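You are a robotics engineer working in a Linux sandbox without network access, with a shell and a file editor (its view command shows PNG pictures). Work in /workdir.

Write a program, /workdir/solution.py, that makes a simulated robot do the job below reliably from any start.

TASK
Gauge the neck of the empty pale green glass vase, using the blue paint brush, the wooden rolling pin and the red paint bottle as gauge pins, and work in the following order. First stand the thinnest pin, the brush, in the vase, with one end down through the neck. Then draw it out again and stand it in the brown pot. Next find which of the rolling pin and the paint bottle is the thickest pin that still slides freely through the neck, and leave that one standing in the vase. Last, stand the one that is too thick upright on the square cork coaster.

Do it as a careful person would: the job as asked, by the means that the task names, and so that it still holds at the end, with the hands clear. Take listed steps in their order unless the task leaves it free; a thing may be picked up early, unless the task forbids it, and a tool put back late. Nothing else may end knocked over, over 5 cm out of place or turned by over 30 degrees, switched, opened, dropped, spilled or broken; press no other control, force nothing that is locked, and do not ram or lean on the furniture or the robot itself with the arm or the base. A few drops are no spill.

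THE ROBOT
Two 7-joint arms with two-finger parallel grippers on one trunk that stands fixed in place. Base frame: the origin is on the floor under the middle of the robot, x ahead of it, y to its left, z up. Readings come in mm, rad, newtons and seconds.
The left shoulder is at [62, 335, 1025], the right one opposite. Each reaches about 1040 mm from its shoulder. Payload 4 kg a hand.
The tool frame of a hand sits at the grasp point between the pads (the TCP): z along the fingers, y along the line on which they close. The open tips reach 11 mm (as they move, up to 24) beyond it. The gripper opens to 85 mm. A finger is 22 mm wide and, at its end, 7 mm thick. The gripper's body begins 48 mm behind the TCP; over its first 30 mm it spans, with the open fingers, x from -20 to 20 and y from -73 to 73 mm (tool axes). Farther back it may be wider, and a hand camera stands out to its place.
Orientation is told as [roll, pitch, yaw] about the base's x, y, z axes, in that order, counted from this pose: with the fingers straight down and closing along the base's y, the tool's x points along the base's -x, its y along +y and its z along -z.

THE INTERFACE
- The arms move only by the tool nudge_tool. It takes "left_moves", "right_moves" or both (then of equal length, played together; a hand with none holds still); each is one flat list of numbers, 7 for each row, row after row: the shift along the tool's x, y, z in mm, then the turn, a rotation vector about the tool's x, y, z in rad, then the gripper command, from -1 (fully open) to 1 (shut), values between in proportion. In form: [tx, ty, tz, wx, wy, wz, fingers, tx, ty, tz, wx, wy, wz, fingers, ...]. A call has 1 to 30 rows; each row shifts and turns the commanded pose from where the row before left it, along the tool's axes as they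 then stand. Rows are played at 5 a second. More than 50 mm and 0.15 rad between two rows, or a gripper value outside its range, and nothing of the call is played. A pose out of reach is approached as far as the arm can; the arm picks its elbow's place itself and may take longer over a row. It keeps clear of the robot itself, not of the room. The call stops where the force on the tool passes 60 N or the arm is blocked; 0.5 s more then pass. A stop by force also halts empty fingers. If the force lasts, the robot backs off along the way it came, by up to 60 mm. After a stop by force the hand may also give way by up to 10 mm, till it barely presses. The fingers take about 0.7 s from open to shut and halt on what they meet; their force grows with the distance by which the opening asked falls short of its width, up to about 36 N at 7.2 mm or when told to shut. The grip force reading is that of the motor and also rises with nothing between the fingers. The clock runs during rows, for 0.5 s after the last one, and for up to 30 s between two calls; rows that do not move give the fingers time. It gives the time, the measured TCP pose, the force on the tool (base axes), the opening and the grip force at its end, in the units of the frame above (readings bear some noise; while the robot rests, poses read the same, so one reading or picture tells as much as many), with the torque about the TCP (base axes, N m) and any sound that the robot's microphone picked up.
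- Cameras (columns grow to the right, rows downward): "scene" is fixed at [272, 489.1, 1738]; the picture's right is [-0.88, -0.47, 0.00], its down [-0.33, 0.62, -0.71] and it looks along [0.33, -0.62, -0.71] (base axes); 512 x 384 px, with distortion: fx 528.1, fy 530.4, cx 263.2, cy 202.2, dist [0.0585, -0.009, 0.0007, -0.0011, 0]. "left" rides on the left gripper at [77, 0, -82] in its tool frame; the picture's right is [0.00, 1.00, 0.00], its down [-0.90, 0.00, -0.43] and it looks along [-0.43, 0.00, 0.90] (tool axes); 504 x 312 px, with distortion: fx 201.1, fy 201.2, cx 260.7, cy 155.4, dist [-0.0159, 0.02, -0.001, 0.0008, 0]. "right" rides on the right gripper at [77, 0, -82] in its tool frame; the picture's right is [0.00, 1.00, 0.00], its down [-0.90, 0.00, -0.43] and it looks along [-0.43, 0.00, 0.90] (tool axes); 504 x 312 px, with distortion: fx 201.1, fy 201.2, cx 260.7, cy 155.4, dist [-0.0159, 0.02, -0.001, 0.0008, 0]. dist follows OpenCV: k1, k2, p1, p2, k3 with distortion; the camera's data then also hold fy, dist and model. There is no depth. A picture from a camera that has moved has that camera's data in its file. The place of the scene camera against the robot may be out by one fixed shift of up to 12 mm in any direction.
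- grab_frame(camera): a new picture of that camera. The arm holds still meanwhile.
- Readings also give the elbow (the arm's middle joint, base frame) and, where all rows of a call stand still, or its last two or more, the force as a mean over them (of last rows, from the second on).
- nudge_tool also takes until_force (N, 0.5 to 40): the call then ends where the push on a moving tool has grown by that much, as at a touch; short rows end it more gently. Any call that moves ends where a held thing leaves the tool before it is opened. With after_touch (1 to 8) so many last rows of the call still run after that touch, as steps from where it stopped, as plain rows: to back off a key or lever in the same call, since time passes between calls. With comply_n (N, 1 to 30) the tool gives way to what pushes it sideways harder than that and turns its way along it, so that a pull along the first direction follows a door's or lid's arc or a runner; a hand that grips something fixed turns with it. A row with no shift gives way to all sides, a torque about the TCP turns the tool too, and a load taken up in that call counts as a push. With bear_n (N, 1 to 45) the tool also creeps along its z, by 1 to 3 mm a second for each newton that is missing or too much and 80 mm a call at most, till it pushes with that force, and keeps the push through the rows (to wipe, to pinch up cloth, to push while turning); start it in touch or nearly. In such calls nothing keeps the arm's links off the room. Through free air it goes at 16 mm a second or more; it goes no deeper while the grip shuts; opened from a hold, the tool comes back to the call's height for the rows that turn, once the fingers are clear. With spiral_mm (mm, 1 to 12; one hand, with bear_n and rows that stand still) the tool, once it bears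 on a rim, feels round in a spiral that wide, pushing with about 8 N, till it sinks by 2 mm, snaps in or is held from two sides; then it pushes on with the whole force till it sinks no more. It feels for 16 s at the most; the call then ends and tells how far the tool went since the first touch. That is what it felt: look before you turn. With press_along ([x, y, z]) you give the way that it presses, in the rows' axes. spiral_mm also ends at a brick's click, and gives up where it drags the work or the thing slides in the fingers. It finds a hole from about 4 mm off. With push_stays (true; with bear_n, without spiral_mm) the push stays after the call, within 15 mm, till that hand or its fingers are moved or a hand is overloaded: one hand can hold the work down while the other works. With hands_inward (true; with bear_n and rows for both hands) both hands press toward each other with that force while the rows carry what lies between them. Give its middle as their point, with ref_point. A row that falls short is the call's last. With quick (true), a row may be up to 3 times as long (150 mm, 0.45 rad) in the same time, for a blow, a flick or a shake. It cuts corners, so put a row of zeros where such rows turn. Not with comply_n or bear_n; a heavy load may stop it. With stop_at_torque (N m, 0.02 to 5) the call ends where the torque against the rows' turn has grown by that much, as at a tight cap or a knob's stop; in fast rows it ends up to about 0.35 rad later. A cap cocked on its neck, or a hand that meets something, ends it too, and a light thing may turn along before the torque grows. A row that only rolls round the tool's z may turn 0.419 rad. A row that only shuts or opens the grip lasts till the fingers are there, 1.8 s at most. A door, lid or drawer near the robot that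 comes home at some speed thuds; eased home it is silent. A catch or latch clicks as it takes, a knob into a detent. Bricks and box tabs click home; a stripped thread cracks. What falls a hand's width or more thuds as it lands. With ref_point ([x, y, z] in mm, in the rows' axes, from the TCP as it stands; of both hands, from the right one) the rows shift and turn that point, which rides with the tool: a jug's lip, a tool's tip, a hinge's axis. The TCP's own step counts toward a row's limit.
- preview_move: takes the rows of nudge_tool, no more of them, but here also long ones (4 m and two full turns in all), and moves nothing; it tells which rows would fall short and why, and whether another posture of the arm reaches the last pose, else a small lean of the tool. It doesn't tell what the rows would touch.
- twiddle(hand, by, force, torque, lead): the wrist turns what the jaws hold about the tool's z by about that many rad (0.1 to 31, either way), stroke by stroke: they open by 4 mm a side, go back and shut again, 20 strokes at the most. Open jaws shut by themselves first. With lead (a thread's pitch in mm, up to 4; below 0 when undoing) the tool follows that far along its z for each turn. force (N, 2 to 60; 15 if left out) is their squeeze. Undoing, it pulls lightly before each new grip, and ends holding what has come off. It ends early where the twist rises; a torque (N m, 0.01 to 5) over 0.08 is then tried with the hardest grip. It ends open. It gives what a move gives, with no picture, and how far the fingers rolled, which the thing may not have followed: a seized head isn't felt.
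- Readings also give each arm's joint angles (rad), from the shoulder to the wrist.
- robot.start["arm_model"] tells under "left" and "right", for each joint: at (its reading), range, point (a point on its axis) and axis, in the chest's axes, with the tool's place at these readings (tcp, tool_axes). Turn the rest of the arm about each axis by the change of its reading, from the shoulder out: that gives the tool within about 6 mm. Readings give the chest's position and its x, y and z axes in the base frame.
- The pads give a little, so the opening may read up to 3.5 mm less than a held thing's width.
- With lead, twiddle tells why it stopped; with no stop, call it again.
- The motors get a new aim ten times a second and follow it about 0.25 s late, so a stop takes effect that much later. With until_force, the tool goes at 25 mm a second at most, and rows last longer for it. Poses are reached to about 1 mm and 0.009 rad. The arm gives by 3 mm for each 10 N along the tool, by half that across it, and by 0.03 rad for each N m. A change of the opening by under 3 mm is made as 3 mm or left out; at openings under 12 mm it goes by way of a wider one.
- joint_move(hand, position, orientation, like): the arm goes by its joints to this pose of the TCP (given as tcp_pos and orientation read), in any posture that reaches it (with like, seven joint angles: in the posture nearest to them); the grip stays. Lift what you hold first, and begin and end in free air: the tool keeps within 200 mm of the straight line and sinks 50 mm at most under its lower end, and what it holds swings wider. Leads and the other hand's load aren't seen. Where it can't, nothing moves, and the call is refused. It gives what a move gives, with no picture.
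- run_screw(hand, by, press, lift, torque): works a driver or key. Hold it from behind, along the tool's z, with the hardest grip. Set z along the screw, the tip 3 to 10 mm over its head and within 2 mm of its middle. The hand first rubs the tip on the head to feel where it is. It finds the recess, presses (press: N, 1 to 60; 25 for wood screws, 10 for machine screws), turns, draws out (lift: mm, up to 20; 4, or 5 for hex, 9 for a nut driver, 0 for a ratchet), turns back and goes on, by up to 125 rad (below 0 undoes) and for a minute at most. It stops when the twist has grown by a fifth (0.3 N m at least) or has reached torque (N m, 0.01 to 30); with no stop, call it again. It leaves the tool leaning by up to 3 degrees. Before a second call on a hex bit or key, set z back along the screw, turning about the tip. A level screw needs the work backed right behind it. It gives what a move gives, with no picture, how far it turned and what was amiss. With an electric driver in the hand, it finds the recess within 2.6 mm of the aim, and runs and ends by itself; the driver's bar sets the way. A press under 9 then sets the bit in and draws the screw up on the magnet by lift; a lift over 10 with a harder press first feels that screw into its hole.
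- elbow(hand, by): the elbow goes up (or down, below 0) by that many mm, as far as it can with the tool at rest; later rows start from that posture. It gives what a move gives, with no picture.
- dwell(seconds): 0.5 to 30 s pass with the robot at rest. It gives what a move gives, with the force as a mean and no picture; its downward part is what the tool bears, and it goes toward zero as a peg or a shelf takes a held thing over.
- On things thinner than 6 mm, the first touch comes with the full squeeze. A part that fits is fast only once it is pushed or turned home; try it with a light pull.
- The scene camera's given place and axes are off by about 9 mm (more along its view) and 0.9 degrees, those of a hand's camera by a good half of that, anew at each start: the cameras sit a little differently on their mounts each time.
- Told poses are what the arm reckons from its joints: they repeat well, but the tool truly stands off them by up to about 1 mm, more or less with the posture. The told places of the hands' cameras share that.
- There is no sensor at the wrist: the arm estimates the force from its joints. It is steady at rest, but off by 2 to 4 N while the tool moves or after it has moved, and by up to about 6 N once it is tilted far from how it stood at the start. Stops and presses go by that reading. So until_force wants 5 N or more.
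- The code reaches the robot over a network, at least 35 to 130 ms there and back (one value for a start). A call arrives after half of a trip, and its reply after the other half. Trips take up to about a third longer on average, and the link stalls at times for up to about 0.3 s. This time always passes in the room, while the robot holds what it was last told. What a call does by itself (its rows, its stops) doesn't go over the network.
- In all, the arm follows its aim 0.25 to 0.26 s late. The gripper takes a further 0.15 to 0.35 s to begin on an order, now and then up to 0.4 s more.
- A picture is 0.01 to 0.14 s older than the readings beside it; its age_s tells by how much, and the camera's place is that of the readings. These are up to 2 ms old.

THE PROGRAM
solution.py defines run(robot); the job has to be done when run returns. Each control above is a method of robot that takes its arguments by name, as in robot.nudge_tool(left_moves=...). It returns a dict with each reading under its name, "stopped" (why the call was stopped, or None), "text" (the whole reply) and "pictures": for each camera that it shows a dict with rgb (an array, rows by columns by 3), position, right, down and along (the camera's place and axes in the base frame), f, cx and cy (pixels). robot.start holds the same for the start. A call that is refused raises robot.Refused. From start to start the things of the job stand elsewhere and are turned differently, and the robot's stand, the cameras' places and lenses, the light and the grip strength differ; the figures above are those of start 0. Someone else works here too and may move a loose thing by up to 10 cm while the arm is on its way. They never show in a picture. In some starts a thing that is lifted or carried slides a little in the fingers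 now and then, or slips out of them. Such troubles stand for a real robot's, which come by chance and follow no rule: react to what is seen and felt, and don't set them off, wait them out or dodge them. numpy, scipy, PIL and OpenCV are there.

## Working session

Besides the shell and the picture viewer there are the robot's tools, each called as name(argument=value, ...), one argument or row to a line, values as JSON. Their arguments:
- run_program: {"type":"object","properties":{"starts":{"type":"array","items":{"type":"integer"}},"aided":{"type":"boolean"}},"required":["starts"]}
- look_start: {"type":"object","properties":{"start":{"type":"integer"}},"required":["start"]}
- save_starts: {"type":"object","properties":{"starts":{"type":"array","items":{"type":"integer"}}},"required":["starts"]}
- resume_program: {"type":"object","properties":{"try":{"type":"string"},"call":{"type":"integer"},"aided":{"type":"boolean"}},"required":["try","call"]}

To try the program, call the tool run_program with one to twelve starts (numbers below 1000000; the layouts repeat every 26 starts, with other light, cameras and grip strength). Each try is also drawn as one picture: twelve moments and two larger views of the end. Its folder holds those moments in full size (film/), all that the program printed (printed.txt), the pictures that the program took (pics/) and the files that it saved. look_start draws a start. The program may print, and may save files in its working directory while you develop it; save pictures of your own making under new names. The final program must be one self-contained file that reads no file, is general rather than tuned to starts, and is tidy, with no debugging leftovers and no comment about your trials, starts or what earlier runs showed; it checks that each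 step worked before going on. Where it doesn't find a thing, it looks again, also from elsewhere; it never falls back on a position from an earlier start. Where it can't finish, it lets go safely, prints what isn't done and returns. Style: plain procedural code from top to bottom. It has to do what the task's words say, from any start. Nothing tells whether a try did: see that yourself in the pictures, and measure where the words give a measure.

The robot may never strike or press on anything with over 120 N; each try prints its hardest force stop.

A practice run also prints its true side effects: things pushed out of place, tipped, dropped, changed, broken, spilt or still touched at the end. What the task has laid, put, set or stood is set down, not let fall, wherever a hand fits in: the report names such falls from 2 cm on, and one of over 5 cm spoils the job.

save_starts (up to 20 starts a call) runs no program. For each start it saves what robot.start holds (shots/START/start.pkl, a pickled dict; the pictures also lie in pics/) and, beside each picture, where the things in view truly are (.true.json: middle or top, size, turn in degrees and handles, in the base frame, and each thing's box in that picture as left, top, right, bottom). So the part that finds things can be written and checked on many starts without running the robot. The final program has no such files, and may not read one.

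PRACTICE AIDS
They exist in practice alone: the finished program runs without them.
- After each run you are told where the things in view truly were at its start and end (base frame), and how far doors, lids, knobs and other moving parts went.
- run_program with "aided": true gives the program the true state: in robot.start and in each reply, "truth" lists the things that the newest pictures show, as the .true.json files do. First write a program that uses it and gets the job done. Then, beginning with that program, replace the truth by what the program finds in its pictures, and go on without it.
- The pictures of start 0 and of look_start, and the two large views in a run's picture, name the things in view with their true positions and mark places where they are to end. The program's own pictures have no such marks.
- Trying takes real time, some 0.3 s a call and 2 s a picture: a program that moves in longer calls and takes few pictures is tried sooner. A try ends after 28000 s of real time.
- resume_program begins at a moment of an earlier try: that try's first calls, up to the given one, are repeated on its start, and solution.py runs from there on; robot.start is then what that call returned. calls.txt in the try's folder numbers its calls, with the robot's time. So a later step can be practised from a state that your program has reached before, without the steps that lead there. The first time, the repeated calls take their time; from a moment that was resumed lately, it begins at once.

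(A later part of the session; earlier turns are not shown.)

```bash
cd /workdir && cat src/a_base.py src/h_handle.py
```

```text
"""Gauge the neck of a glass vase with a brush, a rolling pin and a paint bottle.

Lengths are in mm and angles in rad. A pose is a 4 x 4 matrix in the base frame.
The frame of a thing sits in the middle of its foot, with z along its axis.
"""
import itertools
import warnings
from types import SimpleNamespace

import cv2
import numpy as np
from scipy.sparse.csgraph import dijkstra
from scipy.spatial.distance import cdist
from scipy.spatial.transform import Rotation

HANDS = ("left", "right")
CAMERAS = HANDS + ("scene",)
OTHER = {"left": "right", "right": "left"}
X, Y, Z = np.eye(3)
FINGERS_DOWN = np.diag([-1.0, 1.0, -1.0])
OPEN = 85.0

# Outlines of the round things, as (height, radius) from the foot up.
PROFILE = {
    "brush": [(0, 2), (130, 4.4), (180, 4.2), (208, 3.4), (217, 4.4), (230, 0.5)],
    "rolling pin": [(0, 15.5), (2, 17), (278, 17), (280, 15.5)],
    "bottle": [(0, 21.4), (4, 22.2), (80, 24.6), (106, 24.7), (116, 22.9), (134, 13), (153, 13), (156, 4), (172, 2.5)],
    "vase": [(0, 19), (15, 36.2), (28, 41.9), (42, 42), (56, 41), (70, 36), (84, 28.9), (98, 24), (108, 24),
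             (122, 27.7), (136, 33.2)],
    "pot": [(0, 30.9), (35, 30.5), (60, 33), (70, 34.4)],
}
# The parts of each thing that show a telling colour, as colour and range of heights.
COLOURS = {
    "brush": [("blue", 0, 180), ("dark", 208, 230)],
    "rolling pin": [("wood", 0, 280)],
    "bottle": [("red", 0, 18), ("red", 85, 132)],
    "vase": [("green", 0, 136)],
    "pot": [("dark", 0, 70)],
    "coaster": [("cork", 0, 4)],
}
# Where the bottle's red shoulder ends at the label and the cap: height, radius, and whether downward or upward.
BOTTLE_RINGS = ((85.3, 24.6, -1), (134.0, 13.0, 1))
PINS = ("brush", "rolling pin", "bottle")
THINGS = ("pot", "vase", "coaster", "bottle", "rolling pin", "brush")
COASTER_HALF, COASTER_TOP = 45.0, 4.0
VESSELS = ("vase", "pot")
VESSEL_FLOOR = 5.0
# The height and the inner radius of each vessel's narrowest opening.
NECK = {"vase": (103.0, 22.0), "pot": (70.0, 31.0)}
# How far off the middle the brush's foot comes to rest, and how far the brush then leans.
BRUSH_LEAN = {"vase": (13.0, 0.28), "pot": (22.0, 0.6)}

# Heights of the grasp over the pin's lower end, how far the TCP stays back from the pin's axis,
# and by how many degrees the fingers point toward that end.
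GRASPS = {"brush": ((172,), (14,), (-30, -15, -7, 0, 7, 15, 30, 45)),
          "rolling pin": ((175, 200, 225), (6,), (-30, -15, 0, 15, 30, 42)),
          "bottle": ((98,), (0,), (-15, 0, 15, 30, 42))}
# The same for a pin that is hard to get at and only has to be moved to a free spot.
MAKESHIFT_GRASPS = {"brush": ((172, 130), (14,), (-60, -45, -30, -15, 0, 15, 30, 45, 60)),
                    "rolling pin": ((150, 190, 230), (6, 18), (-50, -25, 0, 25, 50)),
                    "bottle": ((98, 65, 30), (0, 12), (-15, 0, 15, 30, 42, 55))}
GRIP_WIDTH = {"brush": 8.0, "rolling pin": 34.0, "bottle": 49.0}
# By how much the fingers open beyond a pin's width, as a rule and where room is short.
WIDE, NARROW = 28.0, 10.0
TIP_ROOM = {"brush": 0.0, "rolling pin": 4.0, "bottle": 4.0}
# How far a hand stays back from a grasp for its first and its second look, and how high it lifts.
HOVER, NEAR, LIFT = 75.0, 42.0, 70.0
# The bottle is too short to be lowered to the vase's floor; its foot is tried down to this height.
BOTTLE_TRIAL = 85.0
GOALS = {"brush": "pot", "rolling pin": "vase", "bottle": "coaster"}

# The cabinet's frame sits in the middle of its top, with x toward the wall.
CABINET_HALF = np.array([300.0, 183.0])
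CABINET_HEIGHT = 930.0
WALL_GAP = 5.0
SEAMS = ((-281.0, -164.8), (291.0, 164.8))

# The first views of the room in front: hand, spot looked at, distance, and heading, dip and roll in degrees.
SURVEY = (("left", (650, 60), 560, -50, 50, 0), ("right", (680, -20), 400, 10, 60, 80),
          ("right", (720, -80), 360, 20, 72, 0), ("right", (680, -20), 400, 40, 55, -70),
          ("right", (680, -20), 560, 45, 50, 0), ("left", (640, 60), 400, -20, 60, -80),
          ("left", (600, 100), 360, -30, 72, 0), ("left", (640, 40), 400, -45, 55, 70),
          ("left", (650, 60), 560, -50, 50, 0))

# Forces in N that count as a sought touch and as running into something.
TOUCH, GUARD = 5.0, 9.0
LEAST_GRIP = 14.0
TRIES = 12

# The scatter of edges in pixels, and the most doubt in mm with which a thing counts as clearly seen.
EDGE_NOISE, SHARP = 1.0, 2.5
# How freely a fit may shift a thing along and turn it about three axes.
RESTING = (30, 30, 0.01, 1e-5, 1e-5, 0.3)
PROPPED = (15, 15, 15, 0.1, 0.1, 0.1)
LEANING = (4, 4, 3, 0.08, 0.08, 0.08)
GRIPPED = (3, 0.3, 3, 0.005, 0.04, 0.005)
FIRM = (1.2, 1.2, 1.2, 0.008, 0.008, 0.008)


class Trouble(Exception):
    """A step did not work out."""


# ---------------------------------------------------------------- geometry

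def unit(vectors):
    return vectors / np.maximum(np.linalg.norm(vectors, axis=-1, keepdims=True), 1e-12)


def turn(rotation_vectors):
    vectors = np.asarray(rotation_vectors, float)
    matrices = Rotation.from_rotvec(vectors.reshape(-1, 3)).as_matrix()
    return matrices.reshape(vectors.shape[:-1] + (3, 3))


def about(axis, angles):
    return turn(np.asarray(angles, float)[..., None] * axis)


def turn_vector(matrices):
    vectors = Rotation.from_matrix(matrices.reshape(-1, 3, 3)).as_rotvec()
    return vectors.reshape(matrices.shape[:-2] + (3,))


def frame(position=(0, 0, 0), rotation=np.eye(3)):
    position, rotation = np.asarray(position, float), np.asarray(rotation, float)
    pose = np.zeros(np.broadcast_shapes(position.shape[:-1], rotation.shape[:-2]) + (4, 4))
    pose[..., :3, :3], pose[..., :3, 3], pose[..., 3, 3] = rotation, position, 1
    return pose


def spin(axis, angles):
    return frame(rotation=about(axis, angles))


def inverse(pose):
    rotation = np.swapaxes(pose[..., :3, :3], -1, -2)
    return frame(-(rotation @ pose[..., :3, 3:])[..., 0], rotation)


def apply(pose, points):
    return points @ np.swapaxes(pose[..., :3, :3], -1, -2) + pose[..., None, :3, 3]


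def shifted(pose, shift):
    return frame(pose[..., :3, 3] + shift, pose[..., :3, :3])


def along(position, axis):
    """Poses at these positions whose z points along these axes."""
    axis = unit(np.asarray(axis, float))
    heading = np.arctan2(axis[..., 1], axis[..., 0])
    tilt = np.arccos(np.clip(axis[..., 2], -1, 1))
    return frame(position, about(Z, heading) @ about(Y, tilt))


def between(start, end, count):
    """So many poses in even steps from just after the start up to the end."""
    shares = np.linspace(0, 1, count + 1)[1:, None]
    twist = turn_vector(end[..., :3, :3] @ np.swapaxes(start[..., :3, :3], -1, -2))
    position = start[..., None, :3, 3] + (end - start)[..., None, :3, 3] * shares
    return frame(position, turn(twist[..., None, :] * shares) @ start[..., None, :3, :3])


def swung(rotation, axis):
    """The rotation turned by the shortest way so that its z points along the axis."""
    hinge = np.cross(rotation[..., 2], axis)
    return about(unit(hinge), np.arctan2(np.linalg.norm(hinge, axis=-1), rotation[..., 2] @ axis)) @ rotation


def grid(*values):
    """All combinations of the values, as one array for each kind of value."""
    return [column.ravel() for column in np.meshgrid(*values, indexing="ij")]


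def length_of(name):
    return COASTER_TOP if name == "coaster" else PROFILE[name][-1][0]


def radius_at(name, height):
    return np.interp(height, *np.transpose(PROFILE[name]))


def radius_of(name):
    return COASTER_HALF * 2 ** 0.5 if name == "coaster" else max(r for _, r in PROFILE[name])


def upended(name):
    """The frame at a thing's other end."""
    return frame(Z * length_of(name), about(X, np.pi))


def tilt_of(pose):
    return np.arccos(np.clip(pose[..., 2, 2], -1, 1))


def is_lying(pose):
    return abs(pose[2, 2]) < 0.62


def axis_points(name, pose, count=2):
    return apply(pose, np.linspace(0, length_of(name), count)[:, None] * Z)


def apart(name, pose, other):
    """How far the ends of a thing lie from each other in two poses."""
    ends, other_ends = axis_points(name, pose), axis_points(name, other)
    distance = np.linalg.norm(ends - other_ends, axis=-1).max(-1)
    if name == "rolling pin":
        return np.minimum(distance, np.linalg.norm(ends - other_ends[..., ::-1, :], axis=-1).max(-1))
    return distance


# ---------------------------------------------------------------- handling

def approach(cell, hand, chain, points, side):
    """Bring the hand to the first of these postures, with the other hand out of its way and watching.

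    Says whether there was a way.
    """
    route = find_route(cell, hand, chain[0], alone=True)
    if route is None:
        return False
    coming = np.vstack([np.linspace(a, b, 10) for a, b in itertools.pairwise(route)] + [chain[::-1]])
    if not watch(cell, OTHER[hand], points, coming, side):
        return False
    follow_route(cell, hand, route)
    return True


def feel(cell, hand, shift):
    """Move the hand slowly, by this shift at most; says whether it met something."""
    move_along(cell, hand, [shifted(tool_of(cell, hand), shift)], 0.8, until_force=TOUCH)
    return bool(cell.reading["stopped"])


def check_unmoved(cell, before):
    """Raise where a thing is no longer where the plan had it."""
    for name, pose in before.items():
        if name != cell.held and apart(name, pose, cell.things[name]) > 12:
            raise Trouble(f"the {name} has moved")


def adjusted_grasp(cell, name, plan, planned_at):
    """The plan's grasp, carried over to where the pin is seen now."""
    pose = cell.things[name]
    if pose[:3, 2] @ planned_at[:3, 2] < 0:
        pose = pose @ upended(name)
    cell.things[name] = frame(pose[:3, 3], swung(planned_at[:3, :3], pose[:3, 2]))
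    return pick_paths(cell, name, plan.opening, plan.tool[None], plan.end[None], np.array([plan.roll]))[0, 2]


def reach_round(cell, name, plan):
    """Take the hovering hand in until the pin is between its fingers, looking on the way."""
    hand, opening, before = plan.hand, plan.opening, dict(cell.things)
    grasp = adjusted_grasp(cell, name, plan, before[name])
    feels_top = name == "brush" and tip_height(cell, grasp, opening, GRIP_WIDTH[name]) < 6
    set_fingers(cell, hand, opening)
    for stops in ((HOVER, NEAR), (NEAR, 7 * feels_top)):
        find(cell, [name], hand, plan.chain[::-1])
        check_unmoved(cell, before)
        grasp = adjusted_grasp(cell, name, plan, before[name])
        if not move_along(cell, hand, [grasp @ frame(-back * Z) for back in stops], 5.0, until_force=GUARD):
            raise Trouble(f"the hand met something on its way to the {name}")
    if feels_top:
        feel(cell, hand, 20 * grasp[:3, 2])
    look(cell)
    check_unmoved(cell, {name: before[name]})
    if feels_top:
        # The pads catch the thin handle below its middle only while their tips bear on the top.
        play(cell, hand, np.zeros((4, 6)), bear_n=TOUCH + 1)


def between_pads(in_hand):
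    """A pin's pose in the tool frame once the pads have centred it."""
    axis = unit(in_hand[:3, 2] * [1, 0, 1])
    nearest = -in_hand[:3, 3] @ in_hand[:3, 2]
    middle = (in_hand[:3, 3] + nearest * in_hand[:3, 2]) * [1, 0, 1]
    return frame(middle - nearest * axis, swung(in_hand[:3, :3], axis))


def held_foot(cell):
    """The held pin's lower end in the tool frame, with x toward where the fingers point."""
    ends = [cell.in_hand] if cell.held == "bottle" else [cell.in_hand, cell.in_hand @ upended(cell.held)]
    foot = max(ends, key=lambda end: np.linalg.norm(end[:3, 3]))
    ahead = unit(Z - foot[2, 2] * foot[:3, 2])
    return frame(foot[:3, 3], np.column_stack([ahead, np.cross(foot[:3, 2], ahead), foot[:3, 2]]))


def lift(cell):
    """Lift the held pin clear, through the neck if it is in a vessel; says whether it came free."""
    tool, foot, vessel = tool_of(cell, cell.holder), held_foot(cell), vessel_of(cell, cell.held)
    path = lifted_out(cell, vessel, tool @ foot) @ inverse(foot) if vessel else [shifted(tool, LIFT * Z)]
    return move_along(cell, cell.holder, path, 5.0, until_force=GUARD + 4)


def grip(cell, hand, name):
    """Shut the fingers firmly on a pin."""
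    opening = cell.asked[hand]
    for _ in range(3):
        set_fingers(cell, hand, 0.0)
        if cell.reading[hand + "_finger_force"] > LEAST_GRIP:
            if -5 < opening_of(cell, hand) - GRIP_WIDTH[name] < 4:
                return
            break
        set_fingers(cell, hand, opening)
    raise Trouble(f"the fingers did not close on the {name}")


def pick(cell, name, place):
    """Take up a pin, if it can be reached, in a grasp that suits the place where it is to go."""
    pose = cell.things[name] = along(cell.things[name][:3, 3], cell.things[name][:3, 2])
    for plan in plan_pick(cell, name, place, GRASPS) or plan_pick(cell, name, "top", MAKESHIFT_GRASPS):
        side = None if is_lying(pose) else forward(cell.arms[plan.hand], plan.chain[2:3])[0][0, :3, 1]
        if approach(cell, plan.hand, plan.chain, axis_points(name, pose, 8), side):
            break
    else:
        return False
    reach_round(cell, name, plan)
    grip(cell, plan.hand, name)
    cell.held, cell.holder = name, plan.hand
    cell.in_hand = between_pads(inverse(tool_of(cell, plan.hand)) @ cell.things[name])
    if not lift(cell):
        raise Trouble(f"the {name} did not come free")
    return True


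def carry(cell, place):
    """Bring the held pin over the place; gives the postures down from there and the pose of rest, if it can."""
    name, hand = cell.held, cell.holder
    options = place_options(cell, hand, name, place, inverse(held_foot(cell))[None])
    costs = options.costs + 0.25 * np.linalg.norm(options.chains[:, 0] - joints_of(cell, hand), axis=1)
    for best in np.argsort(costs + cell.mishaps * 0.3 * cell.dice.uniform(size=len(costs)))[:8]:
        chain, rest = options.chains[best], options.rests[best]
        hover = forward(cell.arms[hand], chain[:1])[0][0]
        points = np.vstack([axis_points(name, hover @ cell.in_hand, 6), apply(rest, np.outer([0, 40, 80], Z))])
        if approach(cell, hand, chain, points, hover[:3, 1]):
            return SimpleNamespace(place=place, chain=chain, rest=rest, before=dict(cell.things))
    return None


def way_down(cell, target):
    """The pose of rest and the tool's path there, for how the pin is held and where the place is seen now."""
    place, rest = target.place, target.rest
    if place != "top":
        rest = shifted(rest, cell.things[place][:3, 3] - target.before[place][:3, 3])
    return rest, place_paths(cell, place, rest[None], inverse(held_foot(cell))[None])[0]


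def line_up(cell, target):
    """Bring the held pin, by sight, to just over the rim or the spot where it is to go."""
    name, hand = cell.held, cell.holder
    sunk, lowest = 0, 22 if target.place in VESSELS else LIFT - 22
    for _ in range(6):
        find(cell, [name, target.place], hand, target.chain[::-1])
        check_unmoved(cell, target.before)
        hover = way_down(cell, target)[1][0]
        off = apart(name, shifted(hover, -sunk * Z) @ cell.in_hand, cell.things[name])
        if off > 60:
            break
        settled = sunk and off < 4
        sunk = lowest if off < 10 else 0
        if not move_along(cell, hand, [shifted(hover, -sunk * Z)], 5.0, until_force=GUARD):
            raise Trouble(f"the {name} met something over the {target.place}")
        if settled:
            return
    raise Trouble(f"the {name} has shifted in the fingers")


def lower(cell, target):
    """Lower the held pin to its pose of rest; gives how far above that it was stopped, or None if it met nothing."""
    name, hand, place = cell.held, cell.holder, target.place
    line_up(cell, target)
    rest, path = way_down(cell, target)
    if name == "brush" and place in VESSELS:
        stopped = not move_along(cell, hand, path[1:-2], 4.0, until_force=GUARD)
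    elif (name, place) == ("bottle", "vase"):
        stopped = feel(cell, hand, (path[-3] - tool_of(cell, hand))[2, 3] * Z)
    else:
        stopped = not move_along(cell, hand, [shifted(path[-3], 8 * Z)], 3.0, until_force=GUARD)
        stopped = stopped or feel(cell, hand, -22 * Z)
    look(cell)
    check_unmoved(cell, {other: pose for other, pose in target.before.items() if other == place})
    return (tool_of(cell, hand) @ held_foot(cell) - rest)[2, 3] if stopped else None


def let_go(cell, target):
    """Open the fingers round the pin where it rests, and take them away."""
    name, hand = cell.held, cell.holder
    cell.things[name] = way_down(cell, target)[0] @ inverse(held_foot(cell)) @ cell.in_hand
    cell.held = None
    set_fingers(cell, hand, GRIP_WIDTH[name] + WIDE)
    if not move_along(cell, hand, [tool_of(cell, hand) @ frame(-HOVER * Z)], 5.0, until_force=GUARD):
        raise Trouble(f"the hand met something as it left the {name}")
    set_fingers(cell, hand, OPEN)


def back_off(cell, hand):
    """Take a hand out from among the things after a mishap."""
    if cell.held and cell.holder == hand:
        if clearance(thing_spheres(cell.held, cell.things[cell.held]), obstacles(cell)) < 12:
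            lift(cell)
        return
    if cell.asked[hand] == 0:
        set_fingers(cell, hand, min(opening_of(cell, hand) + 26, OPEN))
    tool = tool_of(cell, hand)
    if clearance(placed(tool, hand_spheres(cell, hand)), obstacles(cell)) < 25:
        move_along(cell, hand, [tool @ frame(-HOVER * Z)], 5.0, until_force=GUARD)
    if cell.asked[hand] < OPEN:
        set_fingers(cell, hand, OPEN)
```

```bash
cd /workdir && cat src/i_job.py src/f_look.py
```

```text
# ---------------------------------------------------------------- the job

def stands_at(cell, name, place):
    """Whether a pin was last seen at the place, free of the fingers."""
    pose = cell.things[name]
    if cell.held == name:
        return False
    if place in VESSELS:
        return vessel_of(cell, name) == place
    on_top = axis_points(name, pose)[:, 2].min() < cell.cabinet[2, 3] + 30 and not vessel_of(cell, name)
    if place == "top":
        return on_top and (name != "bottle" or tilt_of(pose) < 0.2)
    offset = (inverse(cell.things[place]) @ pose)[:2, 3]
    return on_top and tilt_of(pose) < 0.2 and np.abs(offset).max() < COASTER_HALF - radius_of(name)


def make_room(cell, name):
    """Look from other sides at a pin that cannot be reached; if that doesn't help, put its neighbour aside."""
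    pose = cell.things[name]
    for hand in HANDS:
        watch(cell, hand, axis_points(name, pose, 8), unrest=2.0)
    find(cell, [name])
    check_unmoved(cell, {name: pose})
    gaps = {other: clearance(thing_spheres(name, pose), thing_solids(other, cell.things[other]))
            for other in PINS if other != name and stands_at(cell, other, "top")}
    for other in sorted(gaps, key=gaps.get):
        if cell.mishaps and gaps[other] < 80 and pick(cell, other, "top"):
            stand(cell, other, "top")
            return


def take_stock(cell, name, place):
    """Unless the pin is held, put aside any other that is, and see where the pin and the place are."""
    if cell.held not in (None, name):
        stand(cell, cell.held, "top")
    if cell.held != name:
        find(cell, [name, place])


def bring(cell, name, place):
    """Take the pin, unless it is held already, and carry it over the place."""
    if cell.held != name and not pick(cell, name, place):
        make_room(cell, name)
        raise Trouble(f"the {name} could not be reached")
    target = carry(cell, place)
    if target is None:
        if place != "top":
            stand(cell, name, "top")
        raise Trouble(f"the {name} could not be carried to the {place} as it was held")
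    return target


def stand(cell, name, place):
    """Stand a pin at the place, and see that it stands there."""
    take_stock(cell, name, place)
    if stands_at(cell, name, place):
        return
    target = bring(cell, name, place)
    short = lower(cell, target)
    if short is None and (name != "brush" or place == "top"):
        raise Trouble(f"the {name} found no footing at the {place}")
    if short is not None and short > 15:
        raise Trouble(f"the {name} was stopped on its way down to the {place}")
    let_go(cell, target)
    find(cell, [name])
    if not stands_at(cell, name, place):
        raise Trouble(f"the {name} does not stand at the {place}")


def try_bottle(cell):
    """Try the thicker pin first: lower the bottle's foot gently into the vase until the neck stops it."""
    take_stock(cell, "bottle", "vase")
    if stands_at(cell, "bottle", "top"):
        cell.bottle_spot = cell.things["bottle"][:3, 3]
    short = lower(cell, bring(cell, "bottle", "vase"))
    if short is None:
        raise Trouble("the neck did not stop the bottle, so no pin is too thick")
    if BOTTLE_TRIAL + short > length_of("vase") - 3:
        raise Trouble("the bottle was stopped before it entered the vase's mouth")
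    print(f"The bottle is too thick: the neck stops it {length_of('vase') - BOTTLE_TRIAL - short:.0f} mm down.")
    lift(cell)


def withdraw(cell):
    for hand in HANDS:
        watch(cell, hand, whole_top(cell))


def check_result(cell):
    """With the hands clear, see that all three pins stand where they belong; put right any that doesn't."""
    if cell.held:
        stand(cell, cell.held, GOALS[cell.held])
    withdraw(cell)
    find(cell, THINGS, most_doubt=10)
    for name, place in GOALS.items():
        if not stands_at(cell, name, place):
            stand(cell, name, place)
            raise Trouble(f"the {name} had to be put right")


def insist(cell, step, *arguments):
    """Try a step again after each mishap; says whether it worked in the end."""
    for mishaps in range(TRIES):
        cell.mishaps = mishaps
        try:
            for hand in HANDS if mishaps else ():
                back_off(cell, hand)
            step(cell, *arguments)
            return True
        except (Trouble, cell.robot.Refused) as trouble:
            print(f"Mishap: {trouble}.")
    return False


def give_up(cell):
    """Put down what is held, on a free spot or else straight below, and take the hands away."""
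    if cell.held and not insist(cell, stand, cell.held, "top") and cell.held:
        cell.held = None
        tool = tool_of(cell, cell.holder)
        move_along(cell, cell.holder, [shifted(tool, (cell.cabinet - tool)[2, 3] * Z)], 2.0, until_force=TOUCH)
    for hand in HANDS:
        back_off(cell, hand)
    if cell.cabinet is not None:
        insist(cell, withdraw)


def new_cell(robot):
    """What is known about the robot and the room."""
    cell = SimpleNamespace(robot=robot, reading=robot.start, dice=np.random.default_rng(0), mishaps=0,
                           arms={hand: read_arm(robot.start, hand) for hand in HANDS},
                           asked={hand: OPEN for hand in HANDS}, whites={}, corrections={},
                           cabinet=None, things={}, held=None, holder=None, in_hand=None, bottle_spot=None)
    cell.mounts = {hand: inverse(tool_of(cell, hand)) @ told_pose(robot.start["pictures"][hand]) for hand in HANDS}
    return cell


def run(robot):
    cell = new_cell(robot)
    steps = [("find the things", survey),
             ("stand the brush in the vase", stand, "brush", "vase"),
             ("draw the brush out and stand it in the pot", stand, "brush", "pot"),
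             ("try the bottle in the neck", try_bottle),
             ("put the bottle aside", stand, "bottle", "top"),
             ("slide the rolling pin through the neck and leave it in the vase", stand, "rolling pin", "vase"),
             ("stand the bottle on the coaster", stand, "bottle", "coaster"),
             ("check the result with the hands clear", check_result)]
    for number, (words, *step) in enumerate(steps):
        if not insist(cell, *step):
            give_up(cell)
            print("Not done: " + "; ".join(step[0] for step in steps[number:]) + ".")
            return
        print(f"Done: {words}.")
# ---------------------------------------------------------------- keeping track

def guesses(cell, views, name):
    """Where a thing may be, as sets of poses, each with the freedom that a fit from there has."""
    if name == cell.held:
        tool = tool_of(cell, cell.holder)
        slide, swing, shift = grid(np.arange(-66, 67, 3), np.arange(-0.8, 0.81, 0.04), [-8, 0, 8])
        slipped = tool @ frame(shift[:, None] * Z, about(Y, swing)) @ cell.in_hand @ frame(slide[:, None] * Z)
        sets = np.split(slipped, 15) + np.split(slipped[(np.abs(swing) < 0.01) & (shift == 0)], 15)
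        return [(poses, GRIPPED, tool) for poses in sets]
    sets = [] if name == "brush" else [resting_poses(cell, views, name, False)]
    if name not in PINS:
        return [(sets[0], RESTING, None)]
    lying = resting_poses(cell, views, name, True)
    lines = [best_pose(cell, views, name, lying)]
    if name in cell.things and lies_flat(cell, name):
        lines.append(cell.things[name])
    slides = frame(np.arange(-140, 141, 4)[:, None] * Z)
    sets += [fit_thing(cell, views, name, line, RESTING).pose @ slides for line in lines]
    if name == "brush":
        sets.append(sets[0] @ upended(name))
    leaning = [leaning_poses(cell, name, vessel) for vessel in VESSELS if vessel in cell.things]
    propped = [propped_poses(cell, view, name, best_pose(cell, [view], name, lying)) for view in views[:3]]
    return ([(poses, RESTING, None) for poses in sets] + [(poses, LEANING, None) for poses in leaning]
            + [(np.concatenate(propped), PROPPED, None)])


def best_pose(cell, views, name, poses):
    return poses[np.argmax(evidence(cell, views, probe_points(name), poses, 8))]


def lies_flat(cell, name):
    heights = axis_points(name, cell.things[name])[:, 2] - cell.cabinet[2, 3]
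    return np.abs(heights - radius_of(name)).max() < 3


def propped_poses(cell, view, name, flat):
    """Poses of a pin with one end raised, that look to this camera like the flat one."""
    ends = axis_points(name, flat)
    rays = camera_pose(cell, view)[:3, 3] - ends
    rise, end, slide = grid(np.arange(4, 140, 6), [0, 1], np.arange(-40, 41, 8))
    ends = ends + (rise[:, None] * np.eye(2)[end])[..., None] * rays / rays[:, 2:]
    axes = unit(ends[:, 1] - ends[:, 0])
    poses = along(ends.mean(axis=1) + (slide[:, None] - length_of(name) / 2) * axes, axes)
    return np.concatenate([poses, poses @ upended(name)]) if name == "brush" else poses


def leaning_poses(cell, name, vessel):
    """Poses in which a pin may stand in a vessel, or sit in its mouth."""
    base, (neck, bore) = cell.things[vessel][:3, 3], NECK[vessel]
    slack = bore - radius_of(name)
    if slack < 0:
        return frame(base + np.linspace(neck, length_of(vessel), 8)[:, None] * Z)
    offset, bearing = grid(np.linspace(-0.3, 1, 8) * (slack + 4), np.radians(np.arange(0, 360, 10)))
    toward = about(Z, bearing) @ X
    feet = VESSEL_FLOOR * Z - offset[:, None] * toward
    poses = along(base + feet, neck * Z + slack * toward - feet)
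    return np.concatenate([poses, poses @ upended(name)]) if name == "brush" else poses


def freedom(cell, name):
    """How a thing may have moved a little from where it was last known: spreads and their frame."""
    if name == cell.held:
        return GRIPPED, tool_of(cell, cell.holder)
    upright = name not in PINS or (name == "bottle" and tilt_of(cell.things[name]) < 0.02)
    return RESTING if upright or lies_flat(cell, name) else LEANING, None


def rests_on_top(cell, name, pose):
    """Whether a pin in this pose touches the top, without sinking into it or running through a vessel."""
    lowest = axis_points(name, pose)[:, 2].min() - radius_of(name) * np.sin(tilt_of(pose)) - cell.cabinet[2, 3]
    vessels = [part for other, place in cell.things.items() if other in VESSELS for part in thing_solids(other, place)]
    return -5 < lowest < 12 and clearance(thing_spheres(name, pose), vessels) > -25


def locate(cell, views, name):
    """The best fit of a thing to the pictures: at its last place, unless they clearly show it elsewhere."""
    fits = []
    for poses, spreads, pivot in guesses(cell, views, name):
        scores = evidence(cell, views, probe_points(name), poses, 8)
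        if scores.max() > 0.4:
            fit = fit_thing(cell, views, name, poses[np.argmax(scores)], spreads, pivot)
            fit.score -= 12 * (spreads is PROPPED)
            if name not in PINS or spreads in (GRIPPED, LEANING) or rests_on_top(cell, name, fit.pose):
                fits.append(fit)
    if name not in cell.things:
        return max(fits, key=lambda fit: fit.score, default=None)
    spreads, pivot = freedom(cell, name)
    fits.append(fit_thing(cell, views, name, cell.things[name], spreads, pivot))
    kept = fit_thing(cell, views, name, cell.things[name], np.minimum(spreads, FIRM), pivot)
    kept.doubt = fits[-1].doubt
    for fit in fits:
        fit.score -= 10 + apart(name, fit.pose, kept.pose) / 6
    rivals = [fit for fit in fits if fit.score > max(kept.score, -20) and fit.support > 0.45
              and (fit.doubt < SHARP or kept.score < -5)]
    return max(rivals, key=lambda fit: fit.score, default=kept)


def look(cell):
    """Take a picture with each camera and bring all places up to date; gives the doubt of each thing seen."""
    views = [read_colours(cell, take_view(cell, camera)) for camera in CAMERAS]
    doubts = {}
    for name in THINGS:
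        fit = locate(cell, views, name)
        if fit and fit.support > 0.4:
            cell.things[name], doubts[name] = fit.pose, fit.doubt
            if name == cell.held:
                cell.in_hand = inverse(tool_of(cell, cell.holder)) @ fit.pose
    return doubts


def watch(cell, hand, points, coming=None, side=None, unrest=0.0):
    """Bring an empty hand to where its camera sees the points, if it can along the given side."""
    other = OTHER[hand]
    distance, heading, dip, roll = grid([300, 380, 480, 620, 780, 950], np.radians(np.arange(-180, 180, 20)),
                                        np.radians([20, 35, 50, 65]), [-0.9, 0, 0.9])
    tools = view_poses(cell, hand, points.mean(axis=0), distance, heading, dip, roll)
    cameras = tools @ cell.mounts[hand]
    local = apply(inverse(cameras), points)
    across, down = np.moveaxis(local[..., :2] / local[..., 2:], -1, 0)
    hidden = (np.abs(across) > 1.1) | (down < -0.7) | (down > 0.25)
    joints = joints_of(cell, other) if coming is None else coming[-1]
    screens = [arm_spheres(cell.arms[other], joints[None], body_spheres(opening_of(cell, other)))[0]]
    screens += [thing_spheres(name, cell.things[name]) for name in ("pot", "bottle", "rolling pin")
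                if name in cell.things and cdist(points, axis_points(name, cell.things[name], 20)).min() > 30]
    screens = np.vstack(screens)
    for i, eye in enumerate(cameras[:, :3, 3]):
        hidden[i] |= first_hits(eye, unit(points - eye), screens) < np.linalg.norm(points - eye, axis=1)
    costs = 5 * hidden.mean(axis=1) + distance / 250 + unrest * cell.dice.uniform(size=len(tools))
    if side is not None:
        costs += 2.5 * (1 - (cameras[:, :3, 2] @ side) ** 2) ** 2
    return travel(cell, hand, tools, costs, coming)


def whole_top(cell):
    return apply(cell.cabinet, np.column_stack(grid(*[[-half, 0, half] for half in CABINET_HALF], [30])))


def find(cell, names, busy=None, coming=None, most_doubt=SHARP):
    """Look, also from elsewhere with the hands that are not busy, until these things are seen."""
    free = [hand for hand in HANDS if hand != busy]
    missing = [name for name in names if name in THINGS]
    for attempt in range(6):
        doubts = look(cell)
        missing = [name for name in missing if doubts.get(name, np.inf) > most_doubt + attempt]
        if not missing:
            return
        known = missing[0] in cell.things and (attempt < 2 or missing[0] == cell.held or missing[0] in doubts)
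        points = axis_points(missing[0], cell.things[missing[0]], 8) if known else whole_top(cell)
        watch(cell, free[attempt % len(free)], points, coming, unrest=2.0 * attempt)
    raise Trouble(f"the {missing[0]} was not found")


def survey(cell):
    """Look over the room in front with both hands, find the cabinet and its things, and fit the cameras."""
    cell.cabinet, cell.things, cell.corrections = None, {}, {camera: frame() for camera in CAMERAS}
    views = [take_view(cell, hand) for hand in HANDS]
    for hand in HANDS:
        tool = tool_of(cell, hand)
        if tool[2, 3] < CABINET_HEIGHT + 265:
            move_along(cell, hand, [shifted(tool, (CABINET_HEIGHT + 270 - tool[2, 3]) * Z)])
    farther, aside, steeper, rolled = grid([0, 25, 50, 80], [-15, 0, 15], [-8, 0, 8], [-15, 0, 15])
    costs = farther / 50 + (np.abs(aside) + 2 * np.abs(steeper) + np.abs(rolled)) / 30
    for hand, target, distance, heading, dip, roll in SURVEY:
        angles = np.radians([heading + aside, dip + steeper, roll + rolled])
        if travel(cell, hand, view_poses(cell, hand, (*target, CABINET_HEIGHT), distance + farther, *angles), costs):
            views.append(take_view(cell, hand))
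    cell.cabinet = find_cabinet(cell, views)
    views = [read_colours(cell, view) for view in views[::-1]]
    for name in THINGS:
        poses = resting_poses(cell, views, name, name in ("brush", "rolling pin"))
        scores = evidence(cell, views, probe_points(name), poses, 8)
        if scores.max() > 0.45:
            cell.things[name] = poses[np.argmax(scores)]
    calibrate(cell, views, (7, 5, 3))
    if "brush" in cell.things:
        cell.things["brush"] = locate(cell, views, "brush").pose
    views.append(read_colours(cell, take_view(cell, "scene")))
    aim_scene_camera(cell, views[-1])
    calibrate(cell, views, (5, 3, 2.5, 2.5))
    find(cell, THINGS)
    cell.bottle_spot = cell.things["bottle"][:3, 3]
```

```bash
cd /workdir && cat src/g_plan.py src/d_move.py
```

```text
# ---------------------------------------------------------------- planning

def joined(*parts):
    """Join poses and runs of poses into one path for each candidate."""
    return np.concatenate([part if part.ndim == 4 else part[:, None] for part in parts], axis=1)


def grasps(name, kinds):
    """Tool poses in the frame of the end that is to go down, coming in along its x, and their costs."""
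    heights, backs, dips = kinds[name]
    height, back, dip, side = grid(heights, backs, np.radians(dips), [0, np.pi])
    tools = frame(height[:, None] * Z, about(Y, dip) @ np.column_stack([Z, -Y, X]) @ about(Z, side))
    tools = tools @ frame(-back[:, None] * Z)
    body = body_spheres(OPEN)
    palm = placed(tools, body[(body[:, 2] < -86) & (body[:, 2] > -200)])
    footing = [box(frame(), (-500, -500, -500), (500, 500, 0))] if name == "bottle" else []
    gaps = clearance(palm, footing, thing_spheres(name, frame(), 40))
    costs = 1.5 * (dip - 0.2) ** 2 + 0.15 * side / np.pi + np.abs(height - heights[0]) / 60 + (back - backs[0]) / 8
    return tools[gaps > 2], costs[gaps > 2]


def tip_height(cell, tools, opening, width):
    """How high over the top or the coaster the lowest corner of the finger tips comes as they close to the width."""
    corners = [(x, side * (gap / 2 + 7), tip_reach(gap)) for x in (-11, 11) for side in (-1, 1)
               for gap in (opening, width)]
    corners = apply(tools, np.array(corners))
    over_coaster = np.abs(apply(inverse(cell.things["coaster"]), corners)[..., :2]).max(axis=-1) < COASTER_HALF
    return (corners[..., 2] - COASTER_TOP * over_coaster).min(axis=-1) - cell.cabinet[2, 3]


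def vessel_of(cell, name):
    """The vessel that a pin stands in, if any."""
    ends = axis_points(name, cell.things[name])
    for vessel in VESSELS:
        low, high = apply(inverse(cell.things[vessel]), ends[np.argsort(ends[:, 2])])
        neck, bore = NECK[vessel]
        if low[2] < neck - 30 and high[2] > neck and np.hypot(*low[:2]) < radius_of(vessel):
            if np.hypot(*(low + (high - low) * (neck - low[2]) / (high[2] - low[2]))[:2]) < bore + 4:
                return vessel
    return None


def lifted_out(cell, vessel, foot):
    """Poses of a pin's lower end as it is set upright in the vessel's middle and drawn out."""
    base, rotation = cell.things[vessel][:3, 3], swung(foot[..., :3, :3], Z)
    upright = frame(base + (foot[..., 2, 3:] - base[2] + 8) * Z, rotation)
    out = frame(base + (length_of(vessel) + 30) * Z, rotation)
    return np.concatenate([between(foot, upright, 4), between(upright, out, 3)], axis=-3)


def pick_paths(cell, name, opening, tools, ends, rolls):
    """Tool paths from hovering to grasping to lifting, for these grasps, lower ends and ways round the pin."""
    pose, vessel = cell.things[name], vessel_of(cell, name)
    feet = pose @ ends
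    grasp = feet @ spin(Z, rolls) @ tools
    if is_lying(pose):
        room = tip_height(cell, grasp, opening, GRIP_WIDTH[name]) - TIP_ROOM[name]
        grasp = grasp @ frame((np.minimum(room, 0) / np.maximum(-grasp[:, 2, 2], 0.3))[:, None] * Z)
    hover = grasp @ frame(-HOVER * Z)
    if vessel:
        way_up = lifted_out(cell, vessel, feet) @ (inverse(feet) @ grasp)[:, None]
    else:
        way_up = between(grasp, shifted(grasp, LIFT * Z), 2)
    return joined(hover, between(hover, grasp, 2), way_up)


def rest_poses(cell, name, place):
    """Poses in which the pin's lower end may come to rest at the place, and their costs."""
    headings = np.radians(np.arange(0, 360, 20))
    if place == "top":
        return free_spots(cell, name, headings)
    base = cell.things[place][:3, 3]
    if name != "brush" or place == "coaster":
        height = COASTER_TOP if place == "coaster" else BOTTLE_TRIAL if name == "bottle" else VESSEL_FLOOR
        return frame(base + height * Z, about(Z, headings)), np.zeros(len(headings))
    heading, bearing = grid(headings, np.radians(np.arange(0, 360, 60)))
    toward = about(Z, bearing) @ X
    offset, lean = BRUSH_LEAN[place]
    rotation = about(np.cross(Z, toward), np.full(len(toward), lean)) @ about(Z, heading)
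    poses = frame(base - offset * toward + (VESSEL_FLOOR + 3) * Z, rotation)
    others = [part for other, pose in cell.things.items() if other not in (name, place)
              for part in thing_solids(other, pose)]
    gaps = clearance(placed(poses, thing_spheres(name, frame())), others + room_solids(cell))
    return poses, 1.5 * ramp(gaps, 160, 20) * (place == "pot")


def free_spots(cell, name, headings):
    """Poses on the bare top with room around them, standing for the bottle and else lying."""
    spots = apply(cell.cabinet, np.column_stack(grid(*[np.arange(70 - h, h - 69, 25) for h in CABINET_HALF], [0])))
    if name == "bottle":
        spots = np.vstack([spots, cell.bottle_spot])
        poses = frame(spots[:, None], about(Z, headings)).reshape(-1, 4, 4)
        costs = np.linalg.norm(poses[:, :3, 3] - cell.bottle_spot, axis=1) / 100
    else:
        axes = about(Z, headings) @ X
        poses = along(spots[:, None] + radius_of(name) * Z - length_of(name) / 2 * axes, axes).reshape(-1, 4, 4)
        ends = apply(inverse(cell.cabinet), axis_points(name, poses))
        costs = 3 * ramp((np.abs(ends[..., :2]) - CABINET_HALF).max(axis=(1, 2)), -50, 0)
    gaps = clearance(placed(poses, thing_spheres(name, frame())), obstacles(cell, ("cabinet", name)))
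    poses, costs = poses[gaps > 5], (costs + 2 * ramp(gaps, 40, 5))[gaps > 5]
    chosen = np.union1d(np.argsort(costs)[:120], cell.dice.permutation(len(costs))[:200])
    return poses[chosen], costs[chosen]


def place_paths(cell, place, rests, tools):
    """Tool paths from hovering to resting to backing away, for these poses of rest and grasps."""
    if place in VESSELS:
        way_in = lifted_out(cell, place, rests)[:, ::-1]
    else:
        way_in = between(rests, shifted(rests, LIFT * Z), 2)[:, ::-1]
    path = joined(way_in, rests) @ tools[:, None]
    return joined(path, between(path[:, -1], path[:, -1] @ frame(-HOVER * Z), 2))


def hand_cost(cell, name, paths, opening):
    """What it costs that the hand, open round a pin, comes close to other things along the paths."""
    body, pads = placed(paths, body_spheres(opening)), placed(paths, pad_spheres(opening))
    gaps = np.minimum(clearance(body, obstacles(cell, (name,))) - 2,
                      clearance(pads, obstacles(cell, (name, "cabinet", "coaster")))).min(axis=1)
    on_coaster = clearance(pads, thing_solids("coaster", cell.things["coaster"])).min(axis=1) < 3
    return np.where(gaps > 1, 2 * ramp(gaps, 22, 1) ** 2 + 2 * on_coaster, np.inf)


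def strokes(cell, hand, paths, costs):
    """The ways for the arm to run along the paths: joint angles at each pose, which path, and the cost."""
    arm, usable = cell.arms[hand], np.flatnonzero(np.isfinite(costs))
    joints, index = postures(arm, paths[usable, 0])
    index, chains, worst = usable[index], joints[:, None][:, :0], np.zeros(len(index))
    solids = obstacles(cell)
    for step in range(paths.shape[1]):
        joints, arrived = track(arm, joints, paths[index, step])
        gaps = clearance(link_spheres(forward(arm, joints)[1]), solids)
        good = arrived & (strain(arm, joints) < 1) & (gaps > 25)
        worst = np.maximum(worst, 1.5 * posture_cost(arm, joints) + ramp(gaps, 70, 25))[good]
        joints, index, chains = joints[good], index[good], np.hstack([chains, joints[:, None]])[good]
    swing = np.linalg.norm(np.diff(chains, axis=1), axis=2).sum(axis=1)
    return chains, index, costs[index] + worst + 0.15 * swing


def place_options(cell, hand, name, place, tools):
    """The ways to put a pin down with each of the grasps."""
    rests, costs = rest_poses(cell, name, place)
    grasp, rest = grid(np.arange(len(tools)), np.arange(len(rests)))
    paths = place_paths(cell, place, rests[rest], tools[grasp])
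    near = np.isin(np.arange(len(paths)), postures(cell.arms[hand], paths[:, -3])[1])
    grasp, rest, paths = grasp[near], rest[near], paths[near]
    costs = costs[rest] + hand_cost(cell, name, paths, GRIP_WIDTH[name] + WIDE)
    chains, index, costs = strokes(cell, hand, paths, costs)
    return SimpleNamespace(chains=chains, costs=costs, grasp=grasp[index], rests=rests[rest[index]])


def plan_pick(cell, name, place, kinds):
    """Choose the hand, the grasp and the posture with which a pin can best be taken to the place."""
    pose = cell.things[name]
    lying = is_lying(pose)
    makeshift = kinds is MAKESHIFT_GRASPS
    opening = GRIP_WIDTH[name] + (NARROW if lying and (name == "brush" or makeshift) else WIDE)
    tools, grasp_costs = grasps(name, kinds)
    ends = np.array([frame()] if name == "bottle" else [frame(), upended(name)])
    most_roll = 39 if makeshift and name != "brush" else 18
    rolls = np.radians(np.linspace(-most_roll, most_roll, 7) if lying else np.arange(0, 360, 15))
    grasp, end, roll = grid(np.arange(len(tools)), np.arange(len(ends)), rolls)
    paths = pick_paths(cell, name, opening, tools[grasp], ends[end], roll)
    costs = grasp_costs[grasp] + hand_cost(cell, name, paths, opening)
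    costs += lying * 10 * roll ** 2
    if name == "brush":
        # A hand rolled round the thin handle lifts one finger tip off it, unless the tips stand on their corners.
        dipped = np.abs(tools[grasp, 2, 2])
        costs += 2.0 * end + lying * (2 * dipped + np.where(dipped > 0.2, 40, 100) * roll ** 2)
    plans = []
    for hand in HANDS:
        chains, index, pick_costs = strokes(cell, hand, paths, costs)
        used, which = np.unique(grasp[index], return_inverse=True)
        if not len(used):
            continue
        options = place_options(cell, hand, name, place, tools[used])
        if not len(options.costs):
            continue
        totals = options.costs + 0.25 * cdist(chains[:, -1], options.chains[:, 0])
        totals = pick_costs + np.where(which[:, None] == options.grasp, totals, np.inf).min(axis=1)
        totals += 0.1 * np.linalg.norm(chains[:, 0] - joints_of(cell, hand), axis=1)
        totals += cell.mishaps * 0.3 * cell.dice.uniform(size=len(totals))
        plans += [SimpleNamespace(cost=totals[i], hand=hand, chain=chains[i], tool=tools[grasp[index[i]]],
                                  end=ends[end[index[i]]], roll=roll[index[i]], opening=opening)
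                  for i in np.argsort(totals)[:8] if np.isfinite(totals[i])]
    return sorted(plans, key=lambda plan: plan.cost)
# ---------------------------------------------------------------- moving

def tool_of(cell, hand):
    rotation = Rotation.from_euler("xyz", cell.reading[hand + "_orientation"]).as_matrix()
    return frame(cell.reading[hand + "_tcp_pos"], rotation @ FINGERS_DOWN)


def joints_of(cell, hand):
    return np.array(cell.reading[hand + "_joint angles"])


def opening_of(cell, hand):
    return float(np.clip(cell.reading[hand + "_grip_width"], 0, OPEN))


def take_reading(cell, reply):
    cell.reading = reply
    if cell.held:
        name = cell.held
        cell.things[name] = tool_of(cell, cell.holder) @ cell.in_hand
        if opening_of(cell, cell.holder) < 0.3 * GRIP_WIDTH[name] or "left the" in (reply["stopped"] or ""):
            cell.held = None
            raise Trouble(f"the {name} slipped out of the fingers")


def play(cell, hand, steps, **options):
    """Play rows of shifts and turns, with the grip as it was last ordered."""
    rows = np.column_stack([steps, np.full(len(steps), 1 - 2 * cell.asked[hand] / OPEN)])
    take_reading(cell, cell.robot.nudge_tool(**{hand + "_moves": rows.ravel().tolist()}, **options))


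def set_fingers(cell, hand, opening):
    cell.asked[hand] = opening
    play(cell, hand, np.zeros((1, 6)))
    play(cell, hand, np.zeros((2, 6)))


def move_along(cell, hand, path, step=15.0, **options):
    """Move the tool straight from pose to pose, by so many mm a row; says whether it ran to the end."""
    poses = [tool_of(cell, hand)]
    for goal in path:
        way = inverse(poses[-1]) @ goal
        count = max(np.linalg.norm(way[:3, 3]) / step, np.linalg.norm(turn_vector(way[:3, :3])) / 0.05)
        poses.extend(between(poses[-1], goal, int(count) + 1))
    ways = inverse(np.array(poses[:-1])) @ np.array(poses[1:])
    steps = np.hstack([ways[:, :3, 3], turn_vector(ways[:, :3, :3])])
    for first in range(0, len(steps), 30):
        play(cell, hand, steps[first:first + 30], **options)
        if cell.reading["stopped"]:
            return False
    return np.linalg.norm(tool_of(cell, hand)[:3, 3] - poses[-1][:3, 3]) < 10


def waypoints(cell, arm, start, goal):
    """Random postures about a straight joint move: some with the hand only shifted, some changed all over."""
    line = start + (goal - start) * cell.dice.uniform(-0.15, 1.15, (500, 1)).clip(0, 1)
    shifts = cell.dice.uniform((-60, -60, -40), (60, 60, 180), (150, 3))
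    line[:150] = track(arm, line[:150], shifted(forward(arm, line[:150])[0], shifts))[0]
    spread = cell.dice.uniform(0.05, 0.6, (350, 1)) * [1, 1, 0.6, 1, 1.3, 1.3, 1]
    line[150:] += spread * cell.dice.normal(size=(350, 7))
    line = np.clip(line, arm.limits[:, 0] + 0.12, arm.limits[:, 1] - 0.12)
    return line[line[:, 3] > 0.3]


def exposure(cell, joints):
    """How much higher, or farther out over the top's edge, the held pin is than in the first two postures."""
    poses = inverse(cell.cabinet) @ forward(cell.arms[cell.holder], joints)[0] @ cell.in_hand
    middles = axis_points(cell.held, poses, 3)[:, 1]
    risks = np.column_stack([middles[:, 2], 1.5 * (np.abs(middles[:, :2]) - CABINET_HALF).max(axis=1).clip(-70)])
    return np.maximum(risks - risks[:2].max(axis=0), 0).sum(axis=1)


def find_route(cell, hand, goal, alone=False, margin=25.0):
    """Postures that lead, by straight joint moves clear of everything, to the goal posture."""
    arm, start = cell.arms[hand], joints_of(cell, hand)
    on_tool, solids = hand_spheres(cell, hand), obstacles(cell)
    other_arm = None if alone else resting_spheres(cell, OTHER[hand])
    ends = np.array([start, goal])
    end_gaps = clearance(arm_spheres(arm, ends, on_tool), solids, other_arm)
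    load = cell.held if cell.holder == hand else None

    def free(joints):
        wanted = np.minimum((end_gaps - 2 + 30 * cdist(joints, ends)).min(axis=1), margin)
        good = clearance(arm_spheres(arm, joints, on_tool), solids, other_arm) >= wanted
        if load == "bottle":
            tilts = tilt_of(forward(arm, np.vstack([ends, joints]))[0] @ cell.in_hand)
            good &= tilts[2:] < tilts[:2].max() + 0.6
        return good

    def free_between(a, b):
        return free(np.linspace(a, b, int(np.linalg.norm(b - a) / 0.025) + 3)).all()

    if free_between(start, goal):
        return ends
    nodes = waypoints(cell, arm, start, goal)
    nodes = np.vstack([ends, nodes[free(nodes)][:260]])
    weighted = nodes * [2, 2, 1.5, 1.5, 1, 1, 0.6]
    costs, checked = cdist(weighted, weighted) + 0.25, set()
    if load:
        costs += exposure(cell, nodes) / 50
    for _ in range(600):
        total, previous = dijkstra(costs, indices=1, return_predecessors=True)
        if not np.isfinite(total[0]):
            break
        chain = [0]
        while chain[-1] != 1:
            chain.append(previous[chain[-1]])
        for a, b in itertools.pairwise(chain):
            if (a, b) not in checked and not free_between(nodes[a], nodes[b]):
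                costs[a, b] = costs[b, a] = 0
                break
            checked.add((a, b))
        else:
            return nodes[chain]
    return None


def hops(arm, start, end):
    """Cut a straight joint move into pieces over which the tool goes nearly straight."""
    for count in range(1, 12):
        joints = np.linspace(start, end, 2 * count + 1)
        places = forward(arm, joints)[0][:, :3, 3]
        bulge = np.linalg.norm(places[1::2] - (places[:-1:2] + places[2::2]) / 2, axis=1).max()
        if bulge < 35 and np.abs(end - start).max() / count < 1.6:
            break
    return joints[2::2]


def hop(cell, hand, joints):
    """Go straight to a posture; where the arm sees no way in one move, go in shorter ones."""
    tool, start = forward(cell.arms[hand], joints[None])[0][0], joints_of(cell, hand)
    with warnings.catch_warnings(action="ignore"):
        orientation = Rotation.from_matrix(tool[:3, :3] @ FINGERS_DOWN).as_euler("xyz")
    try:
        take_reading(cell, cell.robot.joint_move(hand=hand, position=tool[:3, 3].tolist(),
                                                 orientation=orientation.tolist(), like=joints.tolist()))
    except cell.robot.Refused:
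        if np.abs(joints - start).max() < 0.25:
            move_along(cell, hand, [tool], 5.0, until_force=GUARD + 4)
        else:
            hop(cell, hand, (start + joints) / 2)
            if np.abs(joints - joints_of(cell, hand)).max() < 0.8 * np.abs(joints - start).max():
                hop(cell, hand, joints)
    if np.linalg.norm(tool_of(cell, hand)[:3, 3] - tool[:3, 3]) > 12:
        raise Trouble(f"the {hand} arm was held up on its way")


def follow_route(cell, hand, route):
    for start, end in itertools.pairwise(route):
        for joints in hops(cell.arms[hand], start, end):
            hop(cell, hand, joints)


def travel(cell, hand, tools, costs, coming=None):
    """Bring the hand to the handiest of these poses; says whether it could reach one.

    It keeps out of the way of the other arm, also in that arm's coming postures.
    """
    arm, other = cell.arms[hand], OTHER[hand]
    joints, index = postures(arm, tools)
    joints, arrived = track(arm, joints, tools[index])
    costs = costs[index] + posture_cost(arm, joints) + 0.3 * np.linalg.norm(joints - joints_of(cell, hand), axis=1)
    spheres = arm_spheres(arm, joints, hand_spheres(cell, hand))
    usable = np.flatnonzero(arrived & (clearance(spheres, obstacles(cell), resting_spheres(cell, other)) > 40))
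    swept = None if coming is None else arm_spheres(cell.arms[other], coming, hand_spheres(cell, other)).reshape(-1, 4)
    clear = (i for i in usable[np.argsort(costs[usable])] if clearance(spheres[i], [], swept) > 65)
    for i in itertools.islice(clear, 5):
        route = find_route(cell, hand, joints[i])
        if route is not None:
            follow_route(cell, hand, route)
            return True
    return False


def posture_cost(arm, joints):
    """Low for postures with the elbow up and room at all joints."""
    return strain(arm, joints) ** 2 + 0.5 * np.abs(np.sin(joints[:, 1]) * np.sin(joints[:, 2]))


def view_poses(cell, hand, target, distance, heading, dip, roll):
    """Tool poses from which the hand's camera has the target a little above the middle of its picture."""
    sight = about(Z, heading) @ about(Y, dip)
    rotation = sight @ about(X, roll) @ about(Y, 0.17) @ np.column_stack([-Y, -Z, X])
    return frame(target - sight[..., 0] * np.asarray(distance)[..., None], rotation) @ inverse(cell.mounts[hand])
```

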